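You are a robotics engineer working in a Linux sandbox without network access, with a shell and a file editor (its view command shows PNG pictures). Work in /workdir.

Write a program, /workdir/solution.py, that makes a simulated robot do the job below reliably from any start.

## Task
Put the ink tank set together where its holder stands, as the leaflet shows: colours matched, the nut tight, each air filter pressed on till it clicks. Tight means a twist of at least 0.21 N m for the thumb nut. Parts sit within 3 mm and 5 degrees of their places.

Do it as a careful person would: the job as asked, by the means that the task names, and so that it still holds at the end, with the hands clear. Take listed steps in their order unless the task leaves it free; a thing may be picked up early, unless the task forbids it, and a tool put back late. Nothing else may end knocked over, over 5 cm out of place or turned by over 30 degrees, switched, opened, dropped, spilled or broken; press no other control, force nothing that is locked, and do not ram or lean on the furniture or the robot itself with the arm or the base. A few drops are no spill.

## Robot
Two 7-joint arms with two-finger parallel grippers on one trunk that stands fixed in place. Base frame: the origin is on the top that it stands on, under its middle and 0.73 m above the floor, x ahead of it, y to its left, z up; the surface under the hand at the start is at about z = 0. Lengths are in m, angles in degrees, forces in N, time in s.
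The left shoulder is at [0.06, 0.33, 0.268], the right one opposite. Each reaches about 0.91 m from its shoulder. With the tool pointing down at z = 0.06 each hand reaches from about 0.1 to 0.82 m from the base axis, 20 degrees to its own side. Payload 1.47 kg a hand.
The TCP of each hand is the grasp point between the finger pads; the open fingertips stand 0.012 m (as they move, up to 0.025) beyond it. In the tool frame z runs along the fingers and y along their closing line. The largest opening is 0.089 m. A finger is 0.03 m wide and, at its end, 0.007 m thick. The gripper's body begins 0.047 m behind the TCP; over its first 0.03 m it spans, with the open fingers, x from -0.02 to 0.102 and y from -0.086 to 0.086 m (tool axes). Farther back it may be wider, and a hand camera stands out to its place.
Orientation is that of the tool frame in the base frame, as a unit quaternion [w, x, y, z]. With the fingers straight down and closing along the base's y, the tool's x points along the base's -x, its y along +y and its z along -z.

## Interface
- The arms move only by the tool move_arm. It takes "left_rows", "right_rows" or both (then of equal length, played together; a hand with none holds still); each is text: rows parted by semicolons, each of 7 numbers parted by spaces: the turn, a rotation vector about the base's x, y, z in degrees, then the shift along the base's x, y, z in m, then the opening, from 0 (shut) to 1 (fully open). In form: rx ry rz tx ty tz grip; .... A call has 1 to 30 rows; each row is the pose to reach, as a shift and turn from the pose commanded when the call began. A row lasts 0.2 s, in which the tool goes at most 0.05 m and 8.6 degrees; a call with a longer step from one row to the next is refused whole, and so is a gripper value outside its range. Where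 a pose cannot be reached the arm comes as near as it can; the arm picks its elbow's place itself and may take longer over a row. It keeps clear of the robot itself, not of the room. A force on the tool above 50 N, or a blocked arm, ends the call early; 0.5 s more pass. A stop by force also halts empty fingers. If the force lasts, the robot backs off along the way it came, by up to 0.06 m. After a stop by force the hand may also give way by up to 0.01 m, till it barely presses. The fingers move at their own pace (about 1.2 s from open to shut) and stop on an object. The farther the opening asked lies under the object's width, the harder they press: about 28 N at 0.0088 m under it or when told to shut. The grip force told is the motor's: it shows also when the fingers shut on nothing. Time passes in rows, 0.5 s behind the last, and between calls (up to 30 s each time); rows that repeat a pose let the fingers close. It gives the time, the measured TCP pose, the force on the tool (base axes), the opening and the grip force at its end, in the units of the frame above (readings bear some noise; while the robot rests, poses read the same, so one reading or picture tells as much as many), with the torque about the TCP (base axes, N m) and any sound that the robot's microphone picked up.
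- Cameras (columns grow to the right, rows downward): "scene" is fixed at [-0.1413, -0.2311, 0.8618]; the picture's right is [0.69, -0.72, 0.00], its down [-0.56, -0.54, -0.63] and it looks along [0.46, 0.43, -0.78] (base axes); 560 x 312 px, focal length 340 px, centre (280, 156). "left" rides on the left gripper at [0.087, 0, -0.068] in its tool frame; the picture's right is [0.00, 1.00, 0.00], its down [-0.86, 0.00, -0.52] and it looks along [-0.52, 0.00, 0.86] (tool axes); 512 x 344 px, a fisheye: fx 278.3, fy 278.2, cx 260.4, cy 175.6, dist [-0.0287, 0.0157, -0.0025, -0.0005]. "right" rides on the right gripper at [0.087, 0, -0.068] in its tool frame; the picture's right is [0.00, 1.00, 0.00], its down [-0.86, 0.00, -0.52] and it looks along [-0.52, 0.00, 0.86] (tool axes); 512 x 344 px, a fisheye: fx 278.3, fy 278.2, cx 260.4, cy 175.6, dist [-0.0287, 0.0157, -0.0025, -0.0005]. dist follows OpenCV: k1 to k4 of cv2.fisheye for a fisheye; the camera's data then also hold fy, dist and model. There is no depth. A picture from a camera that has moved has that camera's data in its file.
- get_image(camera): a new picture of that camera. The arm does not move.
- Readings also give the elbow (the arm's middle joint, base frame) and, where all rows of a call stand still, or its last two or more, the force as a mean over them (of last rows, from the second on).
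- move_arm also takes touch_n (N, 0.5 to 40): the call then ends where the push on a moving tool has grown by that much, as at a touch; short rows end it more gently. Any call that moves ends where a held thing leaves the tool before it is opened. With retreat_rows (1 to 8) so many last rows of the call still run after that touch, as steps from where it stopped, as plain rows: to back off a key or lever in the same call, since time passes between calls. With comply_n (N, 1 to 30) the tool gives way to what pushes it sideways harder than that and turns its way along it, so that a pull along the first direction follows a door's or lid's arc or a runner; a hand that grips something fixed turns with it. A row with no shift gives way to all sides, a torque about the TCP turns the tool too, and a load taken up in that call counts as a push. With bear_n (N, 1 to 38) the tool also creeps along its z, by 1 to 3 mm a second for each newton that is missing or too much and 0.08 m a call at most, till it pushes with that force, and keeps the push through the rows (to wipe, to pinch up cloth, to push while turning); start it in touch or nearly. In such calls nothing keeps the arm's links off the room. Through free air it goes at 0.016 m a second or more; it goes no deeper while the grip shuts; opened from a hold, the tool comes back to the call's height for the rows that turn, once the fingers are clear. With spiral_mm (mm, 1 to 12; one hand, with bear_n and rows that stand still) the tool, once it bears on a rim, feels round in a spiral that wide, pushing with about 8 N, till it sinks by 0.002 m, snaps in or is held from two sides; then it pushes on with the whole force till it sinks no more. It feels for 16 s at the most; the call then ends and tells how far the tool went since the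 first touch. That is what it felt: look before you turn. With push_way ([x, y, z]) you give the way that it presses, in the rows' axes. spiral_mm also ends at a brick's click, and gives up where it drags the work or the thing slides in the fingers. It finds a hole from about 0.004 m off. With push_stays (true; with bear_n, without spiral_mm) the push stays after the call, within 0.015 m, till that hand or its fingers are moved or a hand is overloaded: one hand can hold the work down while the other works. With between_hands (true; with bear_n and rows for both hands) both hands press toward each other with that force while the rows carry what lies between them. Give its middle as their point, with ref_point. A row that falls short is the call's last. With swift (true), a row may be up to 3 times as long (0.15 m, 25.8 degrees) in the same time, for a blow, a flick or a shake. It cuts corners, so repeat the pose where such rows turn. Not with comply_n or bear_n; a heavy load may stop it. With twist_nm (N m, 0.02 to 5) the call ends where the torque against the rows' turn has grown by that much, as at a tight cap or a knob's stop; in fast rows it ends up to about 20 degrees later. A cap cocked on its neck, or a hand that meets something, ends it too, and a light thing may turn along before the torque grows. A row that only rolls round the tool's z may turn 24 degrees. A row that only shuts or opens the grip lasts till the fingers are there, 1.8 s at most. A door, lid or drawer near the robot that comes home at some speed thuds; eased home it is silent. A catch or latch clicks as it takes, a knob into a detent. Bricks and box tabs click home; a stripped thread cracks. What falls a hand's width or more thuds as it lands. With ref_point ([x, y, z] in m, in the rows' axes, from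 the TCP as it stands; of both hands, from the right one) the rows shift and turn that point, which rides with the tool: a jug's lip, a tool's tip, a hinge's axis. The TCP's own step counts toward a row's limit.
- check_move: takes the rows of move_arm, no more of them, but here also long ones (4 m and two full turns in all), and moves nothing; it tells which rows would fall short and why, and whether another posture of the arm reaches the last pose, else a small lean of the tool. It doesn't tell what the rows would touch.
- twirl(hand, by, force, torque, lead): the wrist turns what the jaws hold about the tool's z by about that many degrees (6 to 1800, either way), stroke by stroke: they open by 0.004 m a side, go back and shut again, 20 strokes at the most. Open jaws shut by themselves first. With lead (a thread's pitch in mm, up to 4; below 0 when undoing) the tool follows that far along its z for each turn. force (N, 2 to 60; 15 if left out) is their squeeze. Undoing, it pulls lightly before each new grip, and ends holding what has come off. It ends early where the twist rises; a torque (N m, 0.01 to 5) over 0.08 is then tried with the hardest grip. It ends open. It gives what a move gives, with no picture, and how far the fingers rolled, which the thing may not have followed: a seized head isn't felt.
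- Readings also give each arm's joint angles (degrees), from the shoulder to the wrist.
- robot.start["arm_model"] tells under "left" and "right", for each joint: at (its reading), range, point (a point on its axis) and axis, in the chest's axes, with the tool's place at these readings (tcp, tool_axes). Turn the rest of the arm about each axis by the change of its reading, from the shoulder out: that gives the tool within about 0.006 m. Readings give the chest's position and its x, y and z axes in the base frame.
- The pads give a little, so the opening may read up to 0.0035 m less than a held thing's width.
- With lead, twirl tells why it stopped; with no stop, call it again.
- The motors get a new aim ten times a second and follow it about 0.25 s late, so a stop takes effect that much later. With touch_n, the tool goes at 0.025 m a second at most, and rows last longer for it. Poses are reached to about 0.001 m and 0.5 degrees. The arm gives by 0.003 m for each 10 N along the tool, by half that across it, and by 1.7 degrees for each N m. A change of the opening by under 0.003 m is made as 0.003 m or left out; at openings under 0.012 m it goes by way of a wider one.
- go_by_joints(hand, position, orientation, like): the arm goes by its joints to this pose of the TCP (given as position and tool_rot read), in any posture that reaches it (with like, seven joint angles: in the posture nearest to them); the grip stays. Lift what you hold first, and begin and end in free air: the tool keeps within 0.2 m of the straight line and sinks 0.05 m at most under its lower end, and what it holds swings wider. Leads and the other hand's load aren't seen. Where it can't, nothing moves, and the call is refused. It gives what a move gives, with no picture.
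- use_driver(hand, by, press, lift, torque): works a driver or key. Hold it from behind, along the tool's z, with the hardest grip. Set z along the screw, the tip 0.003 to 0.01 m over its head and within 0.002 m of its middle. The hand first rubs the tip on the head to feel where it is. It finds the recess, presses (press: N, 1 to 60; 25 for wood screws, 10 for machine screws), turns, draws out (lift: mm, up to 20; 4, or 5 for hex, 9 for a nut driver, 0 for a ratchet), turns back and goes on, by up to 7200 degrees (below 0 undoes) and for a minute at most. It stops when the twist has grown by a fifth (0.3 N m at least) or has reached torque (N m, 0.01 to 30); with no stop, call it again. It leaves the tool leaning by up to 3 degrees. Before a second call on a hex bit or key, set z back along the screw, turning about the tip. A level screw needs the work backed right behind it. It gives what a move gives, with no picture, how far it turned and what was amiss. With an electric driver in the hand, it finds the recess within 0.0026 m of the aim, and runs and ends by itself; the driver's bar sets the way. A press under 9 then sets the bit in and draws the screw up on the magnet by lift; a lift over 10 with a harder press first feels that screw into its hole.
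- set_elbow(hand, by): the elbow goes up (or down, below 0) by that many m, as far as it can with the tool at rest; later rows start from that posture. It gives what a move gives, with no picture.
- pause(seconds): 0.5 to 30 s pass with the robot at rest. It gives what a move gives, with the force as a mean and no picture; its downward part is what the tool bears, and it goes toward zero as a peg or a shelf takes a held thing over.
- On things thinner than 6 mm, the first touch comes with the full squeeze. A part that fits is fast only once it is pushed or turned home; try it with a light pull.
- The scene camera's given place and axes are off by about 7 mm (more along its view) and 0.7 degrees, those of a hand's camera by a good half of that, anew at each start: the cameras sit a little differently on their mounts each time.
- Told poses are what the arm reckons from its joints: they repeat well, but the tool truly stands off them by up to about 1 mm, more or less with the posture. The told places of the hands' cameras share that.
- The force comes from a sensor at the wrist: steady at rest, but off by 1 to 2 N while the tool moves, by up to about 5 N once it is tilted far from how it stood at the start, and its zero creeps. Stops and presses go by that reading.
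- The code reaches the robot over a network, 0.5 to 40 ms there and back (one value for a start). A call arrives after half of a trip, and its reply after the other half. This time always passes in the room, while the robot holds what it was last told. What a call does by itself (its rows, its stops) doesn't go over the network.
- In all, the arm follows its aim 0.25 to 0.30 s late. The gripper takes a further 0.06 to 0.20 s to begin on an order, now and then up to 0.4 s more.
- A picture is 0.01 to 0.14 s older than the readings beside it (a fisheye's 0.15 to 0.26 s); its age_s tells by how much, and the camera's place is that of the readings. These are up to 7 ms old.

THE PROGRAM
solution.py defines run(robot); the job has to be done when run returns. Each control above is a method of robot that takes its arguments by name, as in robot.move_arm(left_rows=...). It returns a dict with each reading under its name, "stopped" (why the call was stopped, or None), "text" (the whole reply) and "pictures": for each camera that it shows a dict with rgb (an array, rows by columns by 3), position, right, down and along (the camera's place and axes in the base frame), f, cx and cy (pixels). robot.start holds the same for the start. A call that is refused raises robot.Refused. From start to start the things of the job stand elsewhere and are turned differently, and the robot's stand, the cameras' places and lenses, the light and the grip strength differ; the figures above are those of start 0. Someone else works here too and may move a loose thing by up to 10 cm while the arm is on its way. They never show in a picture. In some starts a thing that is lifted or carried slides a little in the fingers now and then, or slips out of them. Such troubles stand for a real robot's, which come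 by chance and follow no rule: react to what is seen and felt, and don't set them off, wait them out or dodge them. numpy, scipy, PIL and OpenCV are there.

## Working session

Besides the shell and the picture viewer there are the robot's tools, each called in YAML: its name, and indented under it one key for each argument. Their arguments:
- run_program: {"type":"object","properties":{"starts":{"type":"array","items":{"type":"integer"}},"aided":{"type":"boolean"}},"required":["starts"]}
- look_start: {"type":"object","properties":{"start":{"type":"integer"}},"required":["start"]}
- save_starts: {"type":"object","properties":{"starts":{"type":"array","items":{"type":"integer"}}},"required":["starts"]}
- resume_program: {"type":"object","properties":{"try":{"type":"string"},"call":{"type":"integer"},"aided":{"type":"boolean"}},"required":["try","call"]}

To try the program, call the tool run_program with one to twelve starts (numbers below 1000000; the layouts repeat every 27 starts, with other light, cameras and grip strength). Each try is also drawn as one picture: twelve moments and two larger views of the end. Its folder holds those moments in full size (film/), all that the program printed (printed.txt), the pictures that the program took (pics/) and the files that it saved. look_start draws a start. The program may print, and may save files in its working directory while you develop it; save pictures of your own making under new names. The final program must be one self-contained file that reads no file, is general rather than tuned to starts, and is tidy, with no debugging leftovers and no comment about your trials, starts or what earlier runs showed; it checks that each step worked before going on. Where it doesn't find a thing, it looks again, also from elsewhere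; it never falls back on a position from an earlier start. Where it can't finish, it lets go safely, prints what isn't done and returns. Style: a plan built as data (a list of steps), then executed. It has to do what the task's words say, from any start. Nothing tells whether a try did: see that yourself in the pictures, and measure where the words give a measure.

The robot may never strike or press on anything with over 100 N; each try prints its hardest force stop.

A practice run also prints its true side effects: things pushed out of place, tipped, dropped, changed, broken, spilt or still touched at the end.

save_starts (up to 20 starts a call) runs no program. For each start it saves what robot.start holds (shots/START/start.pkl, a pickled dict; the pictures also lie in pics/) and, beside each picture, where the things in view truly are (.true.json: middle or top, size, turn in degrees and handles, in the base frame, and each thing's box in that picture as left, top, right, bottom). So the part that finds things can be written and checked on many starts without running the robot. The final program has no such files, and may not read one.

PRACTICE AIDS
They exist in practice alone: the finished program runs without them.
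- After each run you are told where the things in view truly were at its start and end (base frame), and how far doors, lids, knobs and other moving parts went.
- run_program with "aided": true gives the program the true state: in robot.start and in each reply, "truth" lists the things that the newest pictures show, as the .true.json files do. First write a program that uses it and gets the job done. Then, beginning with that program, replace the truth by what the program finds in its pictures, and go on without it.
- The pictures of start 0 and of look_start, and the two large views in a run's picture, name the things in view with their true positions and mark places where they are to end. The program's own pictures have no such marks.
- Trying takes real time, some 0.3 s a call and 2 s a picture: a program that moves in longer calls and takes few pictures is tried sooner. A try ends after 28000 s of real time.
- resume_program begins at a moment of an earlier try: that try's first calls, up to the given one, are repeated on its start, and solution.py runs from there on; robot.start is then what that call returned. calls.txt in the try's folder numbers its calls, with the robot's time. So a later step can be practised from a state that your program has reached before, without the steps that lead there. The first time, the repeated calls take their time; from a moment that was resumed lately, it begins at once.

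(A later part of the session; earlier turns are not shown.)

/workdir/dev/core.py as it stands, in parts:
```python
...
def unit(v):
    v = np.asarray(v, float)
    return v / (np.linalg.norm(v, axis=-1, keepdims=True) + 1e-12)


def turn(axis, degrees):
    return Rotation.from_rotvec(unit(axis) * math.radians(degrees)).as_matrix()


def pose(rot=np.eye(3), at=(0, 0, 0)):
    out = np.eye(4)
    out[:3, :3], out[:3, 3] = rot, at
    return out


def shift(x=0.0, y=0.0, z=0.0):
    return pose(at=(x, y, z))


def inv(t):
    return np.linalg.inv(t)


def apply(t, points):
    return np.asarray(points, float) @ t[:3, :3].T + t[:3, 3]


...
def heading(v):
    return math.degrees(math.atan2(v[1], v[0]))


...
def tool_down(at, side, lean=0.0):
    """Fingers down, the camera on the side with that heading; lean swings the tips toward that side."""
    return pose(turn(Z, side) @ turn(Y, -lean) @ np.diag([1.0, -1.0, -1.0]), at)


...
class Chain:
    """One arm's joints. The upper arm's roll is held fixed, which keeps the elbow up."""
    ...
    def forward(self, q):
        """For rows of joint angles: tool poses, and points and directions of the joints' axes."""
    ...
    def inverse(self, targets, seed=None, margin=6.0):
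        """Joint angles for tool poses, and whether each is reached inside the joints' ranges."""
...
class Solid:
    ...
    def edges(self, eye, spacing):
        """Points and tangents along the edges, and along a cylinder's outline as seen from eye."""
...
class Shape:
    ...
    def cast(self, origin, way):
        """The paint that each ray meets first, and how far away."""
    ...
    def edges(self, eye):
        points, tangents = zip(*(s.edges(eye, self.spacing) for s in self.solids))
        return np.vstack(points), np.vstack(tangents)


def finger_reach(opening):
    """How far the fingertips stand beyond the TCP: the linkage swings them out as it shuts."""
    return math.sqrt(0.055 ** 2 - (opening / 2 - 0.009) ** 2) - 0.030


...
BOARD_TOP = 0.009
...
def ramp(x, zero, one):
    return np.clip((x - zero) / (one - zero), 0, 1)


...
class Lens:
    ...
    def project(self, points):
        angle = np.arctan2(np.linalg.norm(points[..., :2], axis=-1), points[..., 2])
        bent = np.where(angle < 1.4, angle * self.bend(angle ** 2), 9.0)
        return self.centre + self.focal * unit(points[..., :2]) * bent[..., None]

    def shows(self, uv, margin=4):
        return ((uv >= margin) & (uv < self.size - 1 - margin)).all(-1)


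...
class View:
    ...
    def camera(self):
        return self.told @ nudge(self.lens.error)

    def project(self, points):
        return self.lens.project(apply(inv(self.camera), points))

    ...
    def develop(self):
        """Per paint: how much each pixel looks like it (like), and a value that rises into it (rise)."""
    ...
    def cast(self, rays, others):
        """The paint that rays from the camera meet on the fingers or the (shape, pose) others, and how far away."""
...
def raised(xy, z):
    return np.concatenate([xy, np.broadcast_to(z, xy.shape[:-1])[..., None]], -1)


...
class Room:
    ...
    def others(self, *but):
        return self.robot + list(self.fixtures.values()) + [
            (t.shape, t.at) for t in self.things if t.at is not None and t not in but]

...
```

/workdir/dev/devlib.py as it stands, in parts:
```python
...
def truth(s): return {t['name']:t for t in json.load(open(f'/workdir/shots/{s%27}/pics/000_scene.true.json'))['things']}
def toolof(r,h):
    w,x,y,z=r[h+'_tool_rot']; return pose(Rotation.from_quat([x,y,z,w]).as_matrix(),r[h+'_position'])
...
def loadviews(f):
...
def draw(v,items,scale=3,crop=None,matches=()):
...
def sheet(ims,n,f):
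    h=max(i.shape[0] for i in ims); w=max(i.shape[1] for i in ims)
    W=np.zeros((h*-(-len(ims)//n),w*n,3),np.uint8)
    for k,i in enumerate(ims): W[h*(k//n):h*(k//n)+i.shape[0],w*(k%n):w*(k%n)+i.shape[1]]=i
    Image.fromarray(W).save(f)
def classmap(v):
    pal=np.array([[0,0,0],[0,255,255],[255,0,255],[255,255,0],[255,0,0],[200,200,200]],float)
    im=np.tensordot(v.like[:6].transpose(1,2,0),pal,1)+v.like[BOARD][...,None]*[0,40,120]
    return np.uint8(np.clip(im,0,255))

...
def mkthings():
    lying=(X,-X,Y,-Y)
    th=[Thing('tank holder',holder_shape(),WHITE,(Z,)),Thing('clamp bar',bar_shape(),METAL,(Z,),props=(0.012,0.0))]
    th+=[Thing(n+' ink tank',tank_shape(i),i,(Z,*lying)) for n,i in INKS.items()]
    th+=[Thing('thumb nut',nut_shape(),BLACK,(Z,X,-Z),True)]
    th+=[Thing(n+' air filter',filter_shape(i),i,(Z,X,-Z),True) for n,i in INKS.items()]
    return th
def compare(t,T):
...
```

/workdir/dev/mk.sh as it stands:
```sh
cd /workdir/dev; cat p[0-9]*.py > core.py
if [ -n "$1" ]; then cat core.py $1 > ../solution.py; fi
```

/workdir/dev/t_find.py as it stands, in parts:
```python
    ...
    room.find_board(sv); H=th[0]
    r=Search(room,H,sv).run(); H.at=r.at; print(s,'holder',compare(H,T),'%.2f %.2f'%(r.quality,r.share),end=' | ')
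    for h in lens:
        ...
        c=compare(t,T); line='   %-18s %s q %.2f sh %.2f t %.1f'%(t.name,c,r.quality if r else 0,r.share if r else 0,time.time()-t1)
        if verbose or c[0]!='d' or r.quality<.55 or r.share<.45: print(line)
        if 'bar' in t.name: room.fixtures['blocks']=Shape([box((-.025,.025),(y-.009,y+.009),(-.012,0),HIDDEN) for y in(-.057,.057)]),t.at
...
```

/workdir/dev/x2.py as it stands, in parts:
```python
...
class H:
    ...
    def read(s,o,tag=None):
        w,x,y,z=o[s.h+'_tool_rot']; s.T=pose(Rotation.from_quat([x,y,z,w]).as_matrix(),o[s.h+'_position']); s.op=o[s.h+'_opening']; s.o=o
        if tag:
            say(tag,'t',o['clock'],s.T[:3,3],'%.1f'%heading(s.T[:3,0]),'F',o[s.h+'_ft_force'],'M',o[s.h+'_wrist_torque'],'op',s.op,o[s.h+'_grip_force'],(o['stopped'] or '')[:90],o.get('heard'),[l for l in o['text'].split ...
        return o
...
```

```bash
cd /workdir/dev; python3 - <<'E'
s=open('t_find.py').read()
s=s.replace("H.at=r.at;","H.at=pose(turn(Z,heading(r.at[:3,0])),(*r.at[:2,3],BOARD_TOP));")
s=s.replace("r.quality<.55 or r.share<.45","r.quality<.4 or r.share<.45").replace("print(s,'holder',compare(H,T),'%.2f %.2f'%(r.quality,r.share),end=' | ')","print(s,end=' ')")
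open('t_find.py','w').write(s)
E
cat > tf.sh <<'E'
export OMP_NUM_THREADS=1 OPENBLAS_NUM_THREADS=1
cd /workdir/dev; sh mk.sh; (python3 t_find.py 0 4 7 8 11 13 > /tmp/o1 &  python3 t_find.py 14 15 16 17 24 26 > /tmp/o2; wait); cat /tmp/o1 /tmp/o2
E
sh tf.sh
cat > show.py <<'E'
import sys; sys.path.insert(0,'/workdir/dev')
from devlib import *
rows=[]
for a in sys.argv[1:]:
    s,name=a.split(':'); s=int(s)
    V,lens=loadviews(f'/workdir/runs/006_start{s}/log.pkl'); T=truth(s); L,ats=pickle.load(open(f'/tmp/found{s}.pkl','rb')); th=mkthings()
    for h in lens: lens[h].error,lens[h].white=L[h]
    for v in V: v.develop()
    k=[i for i,t in enumerate(th) if all(w in t.name for w in name.split('_'))][0]; c=np.array(T[th[k].name]['centre']); sc=2 if 'tank' in name else 5
    W=[v for v in V if v.lens.shows(v.project(c),0)]; W.sort(key=lambda v:np.isfinite(v.cast(unit(c-v.camera[:3,3])[None],[])[1][0])*10+np.linalg.norm(c-v.camera[:3,3]))
    for mode in (0,1):
        for v in (W+W[-1:]*9)[:9]:
            if mode: raw,wh=v.raw,v.lens.white; v.raw=classmap(v)*(wh/230)
            rows.append(draw(v,[(th[k].shape,ats[k])] if not mode and ats[k] is not None else [],sc,(c,(170,150))))
            if mode: v.raw=raw
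sheet(rows,9,'/tmp/a.png')
E
python3 show.py 7:black_tank 24:yellow_filter 8:cyan_filter
```

```text
0 0.93 0.66 0.87 0.65 d[-0.0, 0.5, -0.0] tilt 0(+0) yaw-0 board [356.6 178.4] [169.3 369.6] 0.00 t 3.5
   cyan air filter    d[0.9, 1.8, -0.5] tilt 0(+0) yaw+0 q 0.30 sh 0.56 t 1.8
4 0.68 0.92 0.90 0.66 d[-0.2, -0.7, 0.0] tilt 0(+0) yaw-0 board [354.6 175.6] [169.4 368.7] -0.34 t 3.4
   magenta ink tank   BAD d[0.4, -0.6, -0.1] tilt 0(+1) yaw+5 q 0.91 sh 0.73 t 1.5
   cyan air filter    BAD d[-4.5, 4.0, 3.4] tilt 90(-0) yaw+0 q 0.66 sh 0.60 t 2.2
7 0.92 0.70 0.88 0.66 d[0.6, 0.3, -0.0] tilt 0(+0) yaw+0 board [356.1 176.2] [169.8 369.5] 0.00 t 3.2
   black ink tank     BAD d[-4.7, 5.8, -9.9] tilt 0(+13) yaw+46 q 0.59 sh 0.37 t 5.6
   cyan air filter    BAD d[2.7, 1.1, -0.0] tilt 0(+0) yaw+0 q 0.43 sh 0.62 t 2.1
   black air filter   BAD d[-42.1, 281.9, -1.4] tilt 0(+90) yaw+0 q 0.49 sh 0.18 t 1.8
8 0.89 0.67 0.89 0.66 d[-0.9, 0.2, 0.0] tilt 0(+0) yaw-0 board [355.8 177.1] [169.6 367.4] 0.00 t 3.2
   cyan air filter    d[-0.8, 0.9, -1.3] tilt 0(+0) yaw+0 q 0.31 sh 0.71 t 1.7
   yellow air filter  d[-1.0, 0.4, -0.4] tilt 0(+0) yaw+0 q 0.31 sh 0.53 t 1.0
11 0.70 0.93 0.87 0.65 d[0.2, -0.6, 0.0] tilt 0(+0) yaw+0 board [356.8 177. ] [169.4 368.7] 0.00 t 3.2
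   cyan air filter    d[1.5, -0.4, 0.2] tilt 0(+0) yaw+0 q 0.32 sh 0.80 t 1.3
13 0.69 0.92 0.91 0.65 d[-0.4, 0.7, 0.0] tilt 0(+0) yaw-0 board [355.  177.2] [169.7 368.6] 0.00 t 3.2
14 0.36 0.90 0.92 0.65 d[-0.6, -0.7, 0.0] tilt 0(+0) yaw+0 board [354.5 175.7] [169.7 368.4] -0.18 t 3.4
   magenta ink tank   d[-2.0, 0.9, -1.8] tilt 90(-0) yaw+0 q 0.69 sh 0.44 t 2.1
15 0.67 0.91 0.86 0.64 d[-0.1, 0.3, 0.0] tilt 0(+0) yaw-0 board [356.  177.3] [169.5 368.7] 0.00 t 3.4
   black ink tank     BAD d[-11.0, 26.1, -31.9] tilt 17(+67) yaw+5 q 0.77 sh 0.41 t 4.5
   cyan air filter    d[-0.1, 0.1, 0.0] tilt 0(+0) yaw+0 q 0.36 sh 0.84 t 1.9
   yellow air filter  d[-0.6, -0.5, -0.8] tilt 0(+0) yaw+0 q 0.25 sh 0.61 t 1.1
   black air filter   BAD d[-20.7, 269.5, -6.0] tilt 0(+180) yaw+0 q 0.49 sh 0.10 t 1.8
16 0.90 0.68 0.90 0.65 d[0.6, 0.5, -0.0] tilt 0(+0) yaw-0 board [355.6 176.7] [169.2 368.1] -0.24 t 3.1
17 0.91 0.68 0.91 0.66 d[-0.5, 0.0, 0.0] tilt 0(+0) yaw+0 board [305.7 176.6] [169.7 368.6] 0.00 t 3.2
   magenta ink tank   BAD d[-2.8, 0.7, -0.8] tilt 90(+0) yaw+0 q 0.90 sh 0.62 t 1.8
   black ink tank     BAD d[16.2, 7.5, -8.4] tilt 0(+0) yaw+91 q 0.53 sh 0.30 t 5.4
   yellow air filter  d[-0.0, 0.3, -0.2] tilt 0(+0) yaw+0 q 0.36 sh 0.71 t 1.4
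   black air filter   BAD d[-200.8, 455.1, -7.5] tilt 0(+90) yaw+0 q 0.91 sh 0.35 t 2.7
24 0.65 0.92 0.88 0.64 d[-0.2, 0.1, -0.0] tilt 0(+0) yaw-0 board [355.5 176.5] [169.5 367.3] 0.00 t 3.1
   yellow air filter  d[-1.1, 0.6, 0.3] tilt 0(+0) yaw+0 q 0.23 sh 0.56 t 1.4
26 0.91 0.68 0.87 0.63 d[0.1, -0.3, 0.0] tilt 0(+0) yaw-0 board [355.4 173.8] [169.4 369.9] 0.00 t 3.1
   black air filter   d[0.3, -1.2, 0.5] tilt 0(+0) yaw+0 q 0.34 sh 0.97 t 1.7
```

View /tmp/a.png

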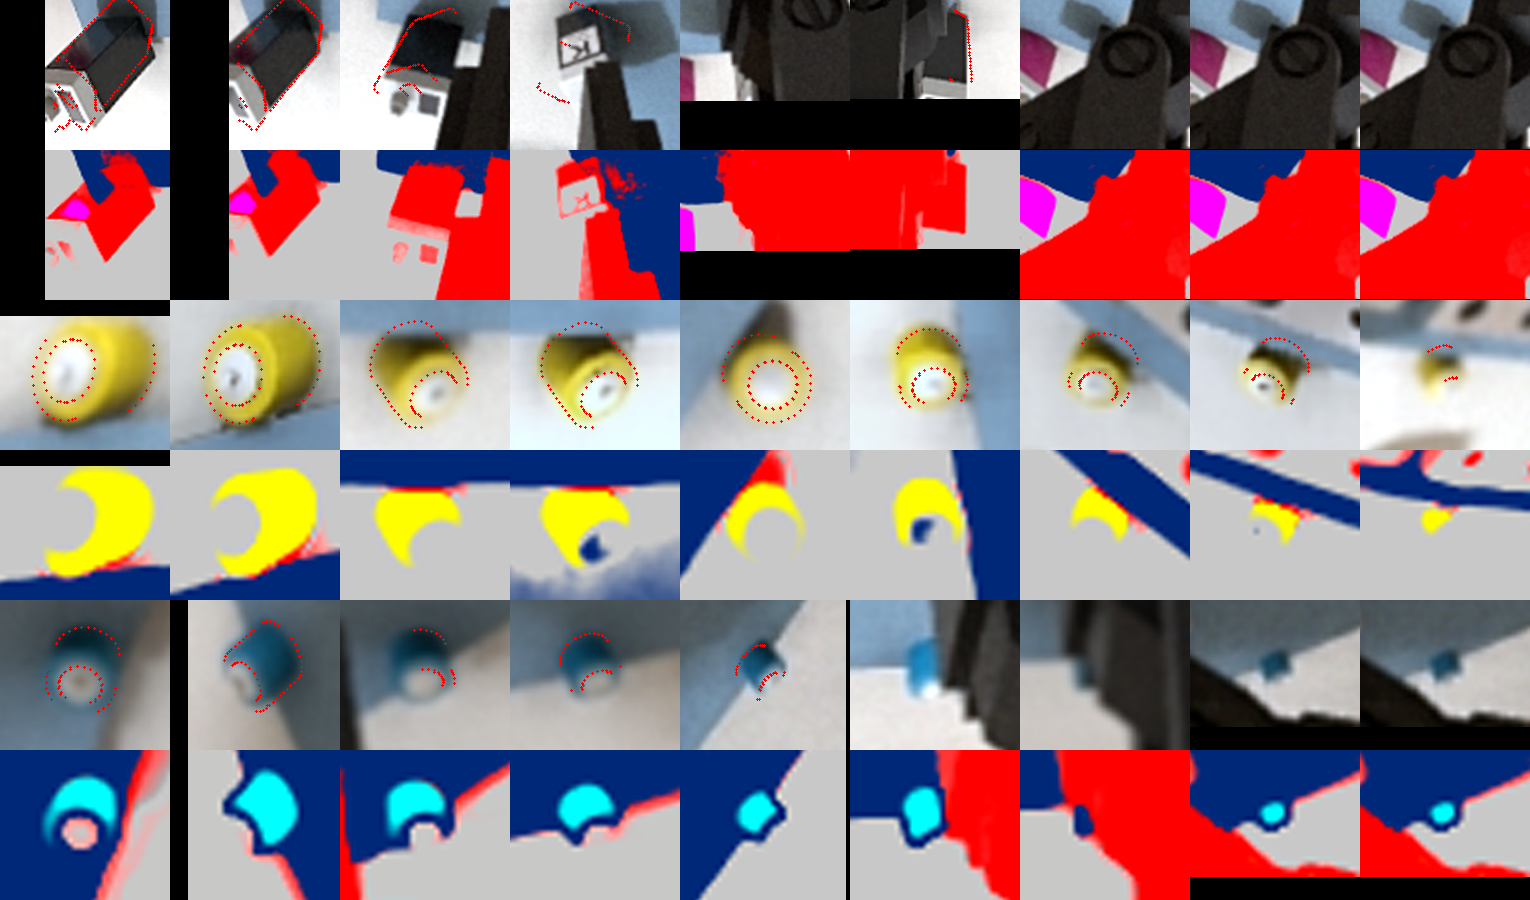

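```bash
cd /workdir/dev
cat > p6_plan.py <<'E'


# ---------------------------------------------------------------- the robot's body, and where it has room

def hand_balls(opening):
    """The gripper and its camera as rows of x, y, z, radius in the tool frame."""
    tip, half = finger_reach(opening), opening / 2
    balls = [(0.087, 0, -0.066, 0.021), (0.075, 0, -0.095, 0.024), (0.045, 0, -0.115, 0.028), (-0.052, 0, -0.112, 0.027)]
    balls += [(0, 0, z, 0.042) for z in (-0.105, -0.14, -0.175, -0.21)]
    for s in (-1, 1):
        balls += [(x, s * (half + y), tip - up, 0) for x in (-0.015, -0.005, 0.005, 0.015)
                  for up, thick in ((0, 0.007), (0.009, 0.008), (0.02, 0.011), (0.036, 0.016)) for y in (0, thick)]
        balls += [(0, s * (half + 0.008), tip - 0.052, 0.018), (0, s * (half + 0.024), tip - 0.071, 0.02),
                  (0, s * 0.04, -0.09, 0.03), (0, s * 0.014, -0.069, 0.022)]
    return np.array(balls)
E
sh mk.sh; cat > /tmp/v.py <<'E'
import sys; sys.path.insert(0,'/workdir/dev')
from devlib import *
L=pickle.load(open('/workdir/runs/004_start0/log.pkl','rb'))
errs=pickle.load(open('/workdir/dev/errs2.pkl','rb'))[0]
V,lens=loadviews('/workdir/runs/004_start0/log.pkl')
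for h in lens: lens[h].error=np.array(errs[0,h])
ims=[]
for i in range(31,47):
    e=L[i]; v=V[i]; o='left' if e['cam']=='right' else 'right'; T=toolof(e['read'],o); op=e['read'][o+'_opening']
    d=inv(T)@v.camera; print(i,e['cam'],e['tag'],op,d[:3,3])
    im=draw(v,[],3); B=hand_balls(op); P=apply(T,B[:,:3])
    for p,r in zip(P,B[:,3]):
        u=(v.project(p)+.5)*3; rr=r/np.linalg.norm(p-v.camera[:3,3])*278*3
        if abs(u).max()<5000: cv2.circle(im,tuple(np.int32(u)),max(1,int(rr)),(255,0,0) if r else (0,255,0),1)
    u=np.int32(np.clip(v.project(apply(T,[0,0,-.06]))*3,-3000,3000)); ims.append(cv2.warpAffine(im,np.float32([[1,0,380-u[0]],[0,1,330-u[1]]]),(760,660)))
pickle.dump(ims,open('/tmp/ims.pkl','wb'))
E
python3 /tmp/v.py
```

```text
31 left grip 90 1.00 0.0888 [-0.3433  0.0123 -0.1243]
32 right own 1.00 0.0888 [-0.1851 -0.0404  0.2778]
33 left grip 90 0.60 0.0528 [-0.3432  0.0122 -0.1244]
34 right own 0.60 0.0888 [-0.185  -0.0404  0.2778]
35 left grip 90 0.25 0.0221 [-0.3432  0.0122 -0.1244]
36 right own 0.25 0.0888 [-0.185  -0.0404  0.2778]
37 left grip 90 0.00 0.0 [-0.3432  0.0123 -0.1244]
38 right own 0.00 0.0888 [-0.185  -0.0404  0.2778]
39 left grip 0 1.00 0.0888 [ 0.0117  0.344  -0.1223]
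40 left grip 0 0.60 0.0528 [ 0.0117  0.344  -0.1223]
41 left grip 0 0.25 0.0221 [ 0.0117  0.344  -0.1223]
42 left grip 0 0.00 0.0 [ 0.0117  0.344  -0.1224]
43 left grip -20 1.00 0.0888 [ 0.1305  0.3184 -0.1222]
44 left grip -20 0.60 0.0528 [ 0.1306  0.3184 -0.1223]
45 left grip -20 0.25 0.0221 [ 0.1305  0.3184 -0.1223]
46 left grip -20 0.00 0.0 [ 0.1306  0.3184 -0.1224]
```

```bash
cd /workdir/dev; python3 - <<'E'
from devlib import *
ims=pickle.load(open('/tmp/ims.pkl','rb'))
sheet([ims[k-31][60:600,130:630] for k in (33,35,41)],3,'/tmp/a.png')
E
```

```text
(no output)
```

View /tmp/a.png

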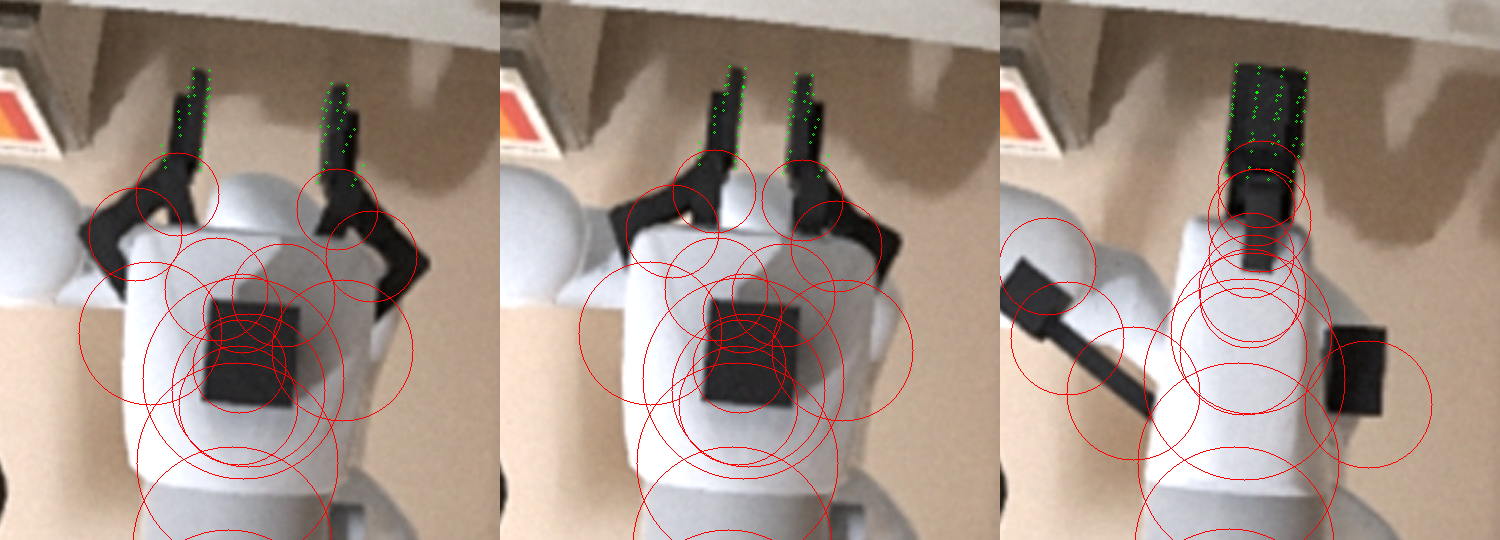

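```bash
cd /workdir/dev; cat > p6_plan.py <<'E'


# ---------------------------------------------------------------- the robot's body, and where it has room

GAP = 0.006  # between each pad and a part before the grip shuts
CRUISE = 0.15  # the hand and its load travel above everything on the table
FAR = 0.05  # clearances beyond this all count the same
CAMERA = np.array([0.087, 0.0, -0.068])
LINK_RADII = np.array([0.062, 0.062, 0.058, 0.058, 0.058, 0.07, 0.056, 0.05, 0.05, 0.05, 0.052])
UPPER, LOWER = slice(0, 4), slice(8, None)  # the links at the shoulder, and those that may swing against them


def hand_balls(opening):
    """The gripper and its camera, as rows of x, y, z and radius in the tool frame."""
    tip, half = finger_reach(opening), opening / 2
    balls = [(*CAMERA, 0.022), (0.062, 0, -0.094, 0.013), (-0.044, 0, -0.093, 0.021), (-0.044, 0, -0.11, 0.021),
             (0, 0, -0.068, 0.024), (0, 0, -0.14, 0.046), (0, 0, -0.175, 0.042), (0, 0, -0.21, 0.042), (0, 0, -0.25, 0.048)]
    for s in (-1, 1):
        balls += [(x, s * (half + y), tip - up, 0) for x in (-0.015, -0.005, 0.005, 0.015)
                  for up, thick in ((0, 0.007), (0.01, 0.013), (0.022, 0.013), (0.036, 0.014)) for y in (0, thick)]
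        balls += [(0, s * (half + 0.012), tip - 0.052, 0.013), (0, s * (0.036 + 0.85 * half), tip - 0.076, 0.014),
                  (0, s * 0.032, -0.07, 0.026), (0, s * 0.02, -0.105, 0.036),
                  (0.021, s * 0.048, -0.047, 0), (-0.021, s * 0.048, -0.047, 0)]
    return np.array(balls)


def shape_balls(shape, at):
    """Points on a shape's edges, as balls of no size."""
    points = np.vstack([s.edges(s.middle + Z, 0.015)[0] for s in shape.bulk])
    return raised(apply(at, points), 0.0)


def link_centres(points, axes):
    shoulder, upper, elbow, wrist = (points[:, j] for j in (1, 2, 3, 4))
    return np.stack([shoulder - 0.045 * axes[:, 1], shoulder + 0.045 * axes[:, 1],
                     *(shoulder + s * (upper - shoulder) for s in (0.25, 0.5, 0.75)), elbow,
                     *(elbow + s * (wrist - elbow) for s in (0.2, 0.4, 0.6, 0.8, 1.0))], 1)


def carried(tools, balls):
    """The balls' centres for each tool pose."""
    return balls[:, :3] @ tools[:, :3, :3].transpose(0, 2, 1) + tools[:, None, :3, 3]


def clearance(centres, radii, obstacles):
    """For each row of balls, its least distance from the (shape, pose) obstacles."""
    least = np.full(centres.shape[:2], FAR)
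    low, high = centres.min((0, 1), initial=9.0), centres.max((0, 1), initial=-9.0)
    for shape, at in obstacles:
        middle, reach = apply(at, shape.middle), shape.radius + FAR + radii
        if np.linalg.norm(middle - np.clip(middle, low, high)) < reach.max():
            near = np.square(centres - middle).sum(-1) < reach ** 2
            distance = shape.distance(apply(inv(at), centres[near])) - np.broadcast_to(radii, near.shape)[near]
            least[near] = np.minimum(least[near], distance)
    return least.min(1)


def spacing(centres, radii, others, other_radii):
    """For each row, the least distance between two sets of balls."""
    between = np.linalg.norm(centres[:, :, None] - others[:, None], axis=-1)
    return np.minimum((between - radii[:, None] - other_radii).min((1, 2)), FAR)


def way_out(tools):
    """The direction in which a hand comes to a place and leaves it: between its own axis and straight up."""
    way, closing = Z - tools[..., :3, 2], tools[..., :3, 1]
    return unit(way - (way * closing).sum(-1, keepdims=True) * closing)


def backed(tools, distance):
    out = np.array(tools)
    out[..., :3, 3] += distance * way_out(out)
    return out


def look_pose(target, side, slant, distance):
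    """The tool pose whose camera sees the target clear of the fingers, at that slant from the vertical."""
    aim = 21.0
    tool = tool_down(target, side, aim - slant)
    return tool @ shift(*-(CAMERA + distance * turn(Y, -aim) @ Z))


class Body:
    """One arm's reach and bulk."""

    def __init__(self, start, hand, room):
        self.chain, self.room = Chain(start, hand), room
        x, y, _ = self.chain.shoulder
        side = 80.0 if hand == "left" else -60.0
        self.parking = tool_down(np.array([x, y, 0.3]) + 0.35 * turn(Z, side) @ X, side)
        self.neighbour = np.zeros((0, 4))  # the other arm's balls
        self.refused = []  # tool poses that turned out not to work

    def balls(self, joints):
        """The whole arm as the other arm has to shun it."""
        tools, points, axes = self.chain.forward(joints)
        hand = hand_balls(0.089)
        hand = hand[hand[:, 3] > 0]
        return np.vstack([np.c_[link_centres(points, axes)[0], LINK_RADII + 0.02],
                          np.c_[carried(tools, hand)[0], hand[:, 3] + 0.02]])

    def room_at(self, joints, hand, obstacles):
        """For rows of joint angles: the clearance from the obstacles, that from the robot, and the lowest point."""
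        tools, points, axes = self.chain.forward(joints)
        links = link_centres(points, axes)
        centres = np.concatenate([links[:, 2:], carried(tools, hand)], 1)
        radii = np.r_[LINK_RADII[2:], hand[:, 3]]
        lower, lower_radii = centres[:, LOWER.start - 2:], radii[LOWER.start - 2:]
        own = np.min([clearance(lower, lower_radii, self.room.robot),
                      spacing(lower, lower_radii, links[:, UPPER], LINK_RADII[UPPER]),
                      spacing(centres, radii, self.neighbour[None, :, :3], self.neighbour[:, 3])], 0)
        return clearance(centres, radii, obstacles), own, (centres[..., 2] - radii).min(1)

    def ease(self, tools, hand, obstacles, lifts=(0.0,)):
        """How easily the arm takes these poses and the ways out of them (-inf where it can't), and its joints."""
        merit, joints = np.full(len(tools), 9.0), None
        for lift in lifts:
            joints, reached = self.chain.inverse(backed(tools, lift), joints)
            things, own, _ = self.room_at(joints, hand[hand[:, 3] > 0], obstacles)
            play = np.minimum(joints - self.chain.low, self.chain.high - joints).min(1)
            here = 2 * ramp(own, 0, FAR) + ramp(things, 0, 0.02) + 0.7 * ramp(play, 6, 25)
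            merit = np.minimum(merit, np.where(reached & (own > 0.003) & (things > 0.002), here, -np.inf))
        for bad in self.refused:
            near = np.linalg.norm(tools[:, :3, 3] - bad[:3, 3], axis=1) < 0.02
            merit[near & (np.einsum("nij,ij->n", tools[:, :3, :3], bad[:3, :3]) > 2.85)] = -np.inf
        return merit, joints

    def appraise(self, tools, width, load, obstacles):
        """How good these poses are for taking or leaving a part of that width (-inf where they won't do)."""
        merit = np.where(tools[:, 2, 2] < -0.3, 1.5 * -tools[:, 2, 2], -np.inf)
        wide, shut = hand_balls(width + 2 * GAP), hand_balls(width)
        things, ground = np.full((2, len(tools)), FAR)
        for balls, lift in (shut, 0), (wide, 0), (wide, 0.012), (wide, 0.03), (wide, 0.06), (wide, 0.1):
            live = np.flatnonzero(np.isfinite(merit))
            centres = carried(backed(tools[live], lift), balls)
            things[live] = np.minimum(things[live], clearance(centres, balls[:, 3], obstacles + self.room.robot))
            if lift < 0.02:
                ground[live] = np.minimum(ground[live], clearance(centres, balls[:, 3], self.room.ground))
            merit[(things < 0.002) | (ground < 0.0004)] = -np.inf
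        merit += 3 * ramp(things, 0, 0.012) + 2 * ramp(ground, 0, 0.003)
        live = np.argsort(-merit)[:min(400, np.isfinite(merit).sum())]
        result = np.full(len(tools), -np.inf)
        if len(live):
            result[live] = merit[live] + self.ease(tools[live], wide, obstacles, (0.0, 0.08, 0.17))[0]
            for lift in 0.015, 0.04, 0.08:
                centres = load(live) @ np.eye(3) + lift * way_out(tools[live])[:, None]
                result[live[clearance(centres, np.zeros(centres.shape[1]), obstacles + self.room.robot) < -0.002]] = -np.inf
        return result
E
echo
```

```text
(no output)
```

```bash
cd /workdir; ls; ls dev; wc -l dev/*.py; cat dev/mk.sh
```

```text
dev
pics
runs
shots
solution.py
start0
base.py
colstat.py
core.py
devlib.py
dims.py
e1.py
e2.py
e3.py
e4.py
errs.pkl
errs2.pkl
fitdims.py
fitdims2.py
mk.sh
mv.py
p0_head.py
p1_kin.py
p2_shapes.py
p3_parts.py
p4_vision.py
p5_find.py
p6_plan.py
show.py
t_find.py
tf.sh
x1.py
x2.py
    40 dev/base.py
    23 dev/colstat.py
   803 dev/core.py
    80 dev/devlib.py
    24 dev/dims.py
    22 dev/e1.py
    51 dev/e2.py
    37 dev/e3.py
    31 dev/e4.py
    61 dev/fitdims.py
    38 dev/fitdims2.py
    31 dev/mv.py
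    73 dev/p0_head.py
    71 dev/p1_kin.py
   135 dev/p2_shapes.py
    48 dev/p3_parts.py
   237 dev/p4_vision.py
   224 dev/p5_find.py
   148 dev/p6_plan.py
    16 dev/show.py
    29 dev/t_find.py
   104 dev/x1.py
    49 dev/x2.py
  2375 total
cd /workdir/dev; cat p[0-9]*.py > core.py
if [ -n "$1" ]; then cat core.py $1 > ../solution.py; fi
```

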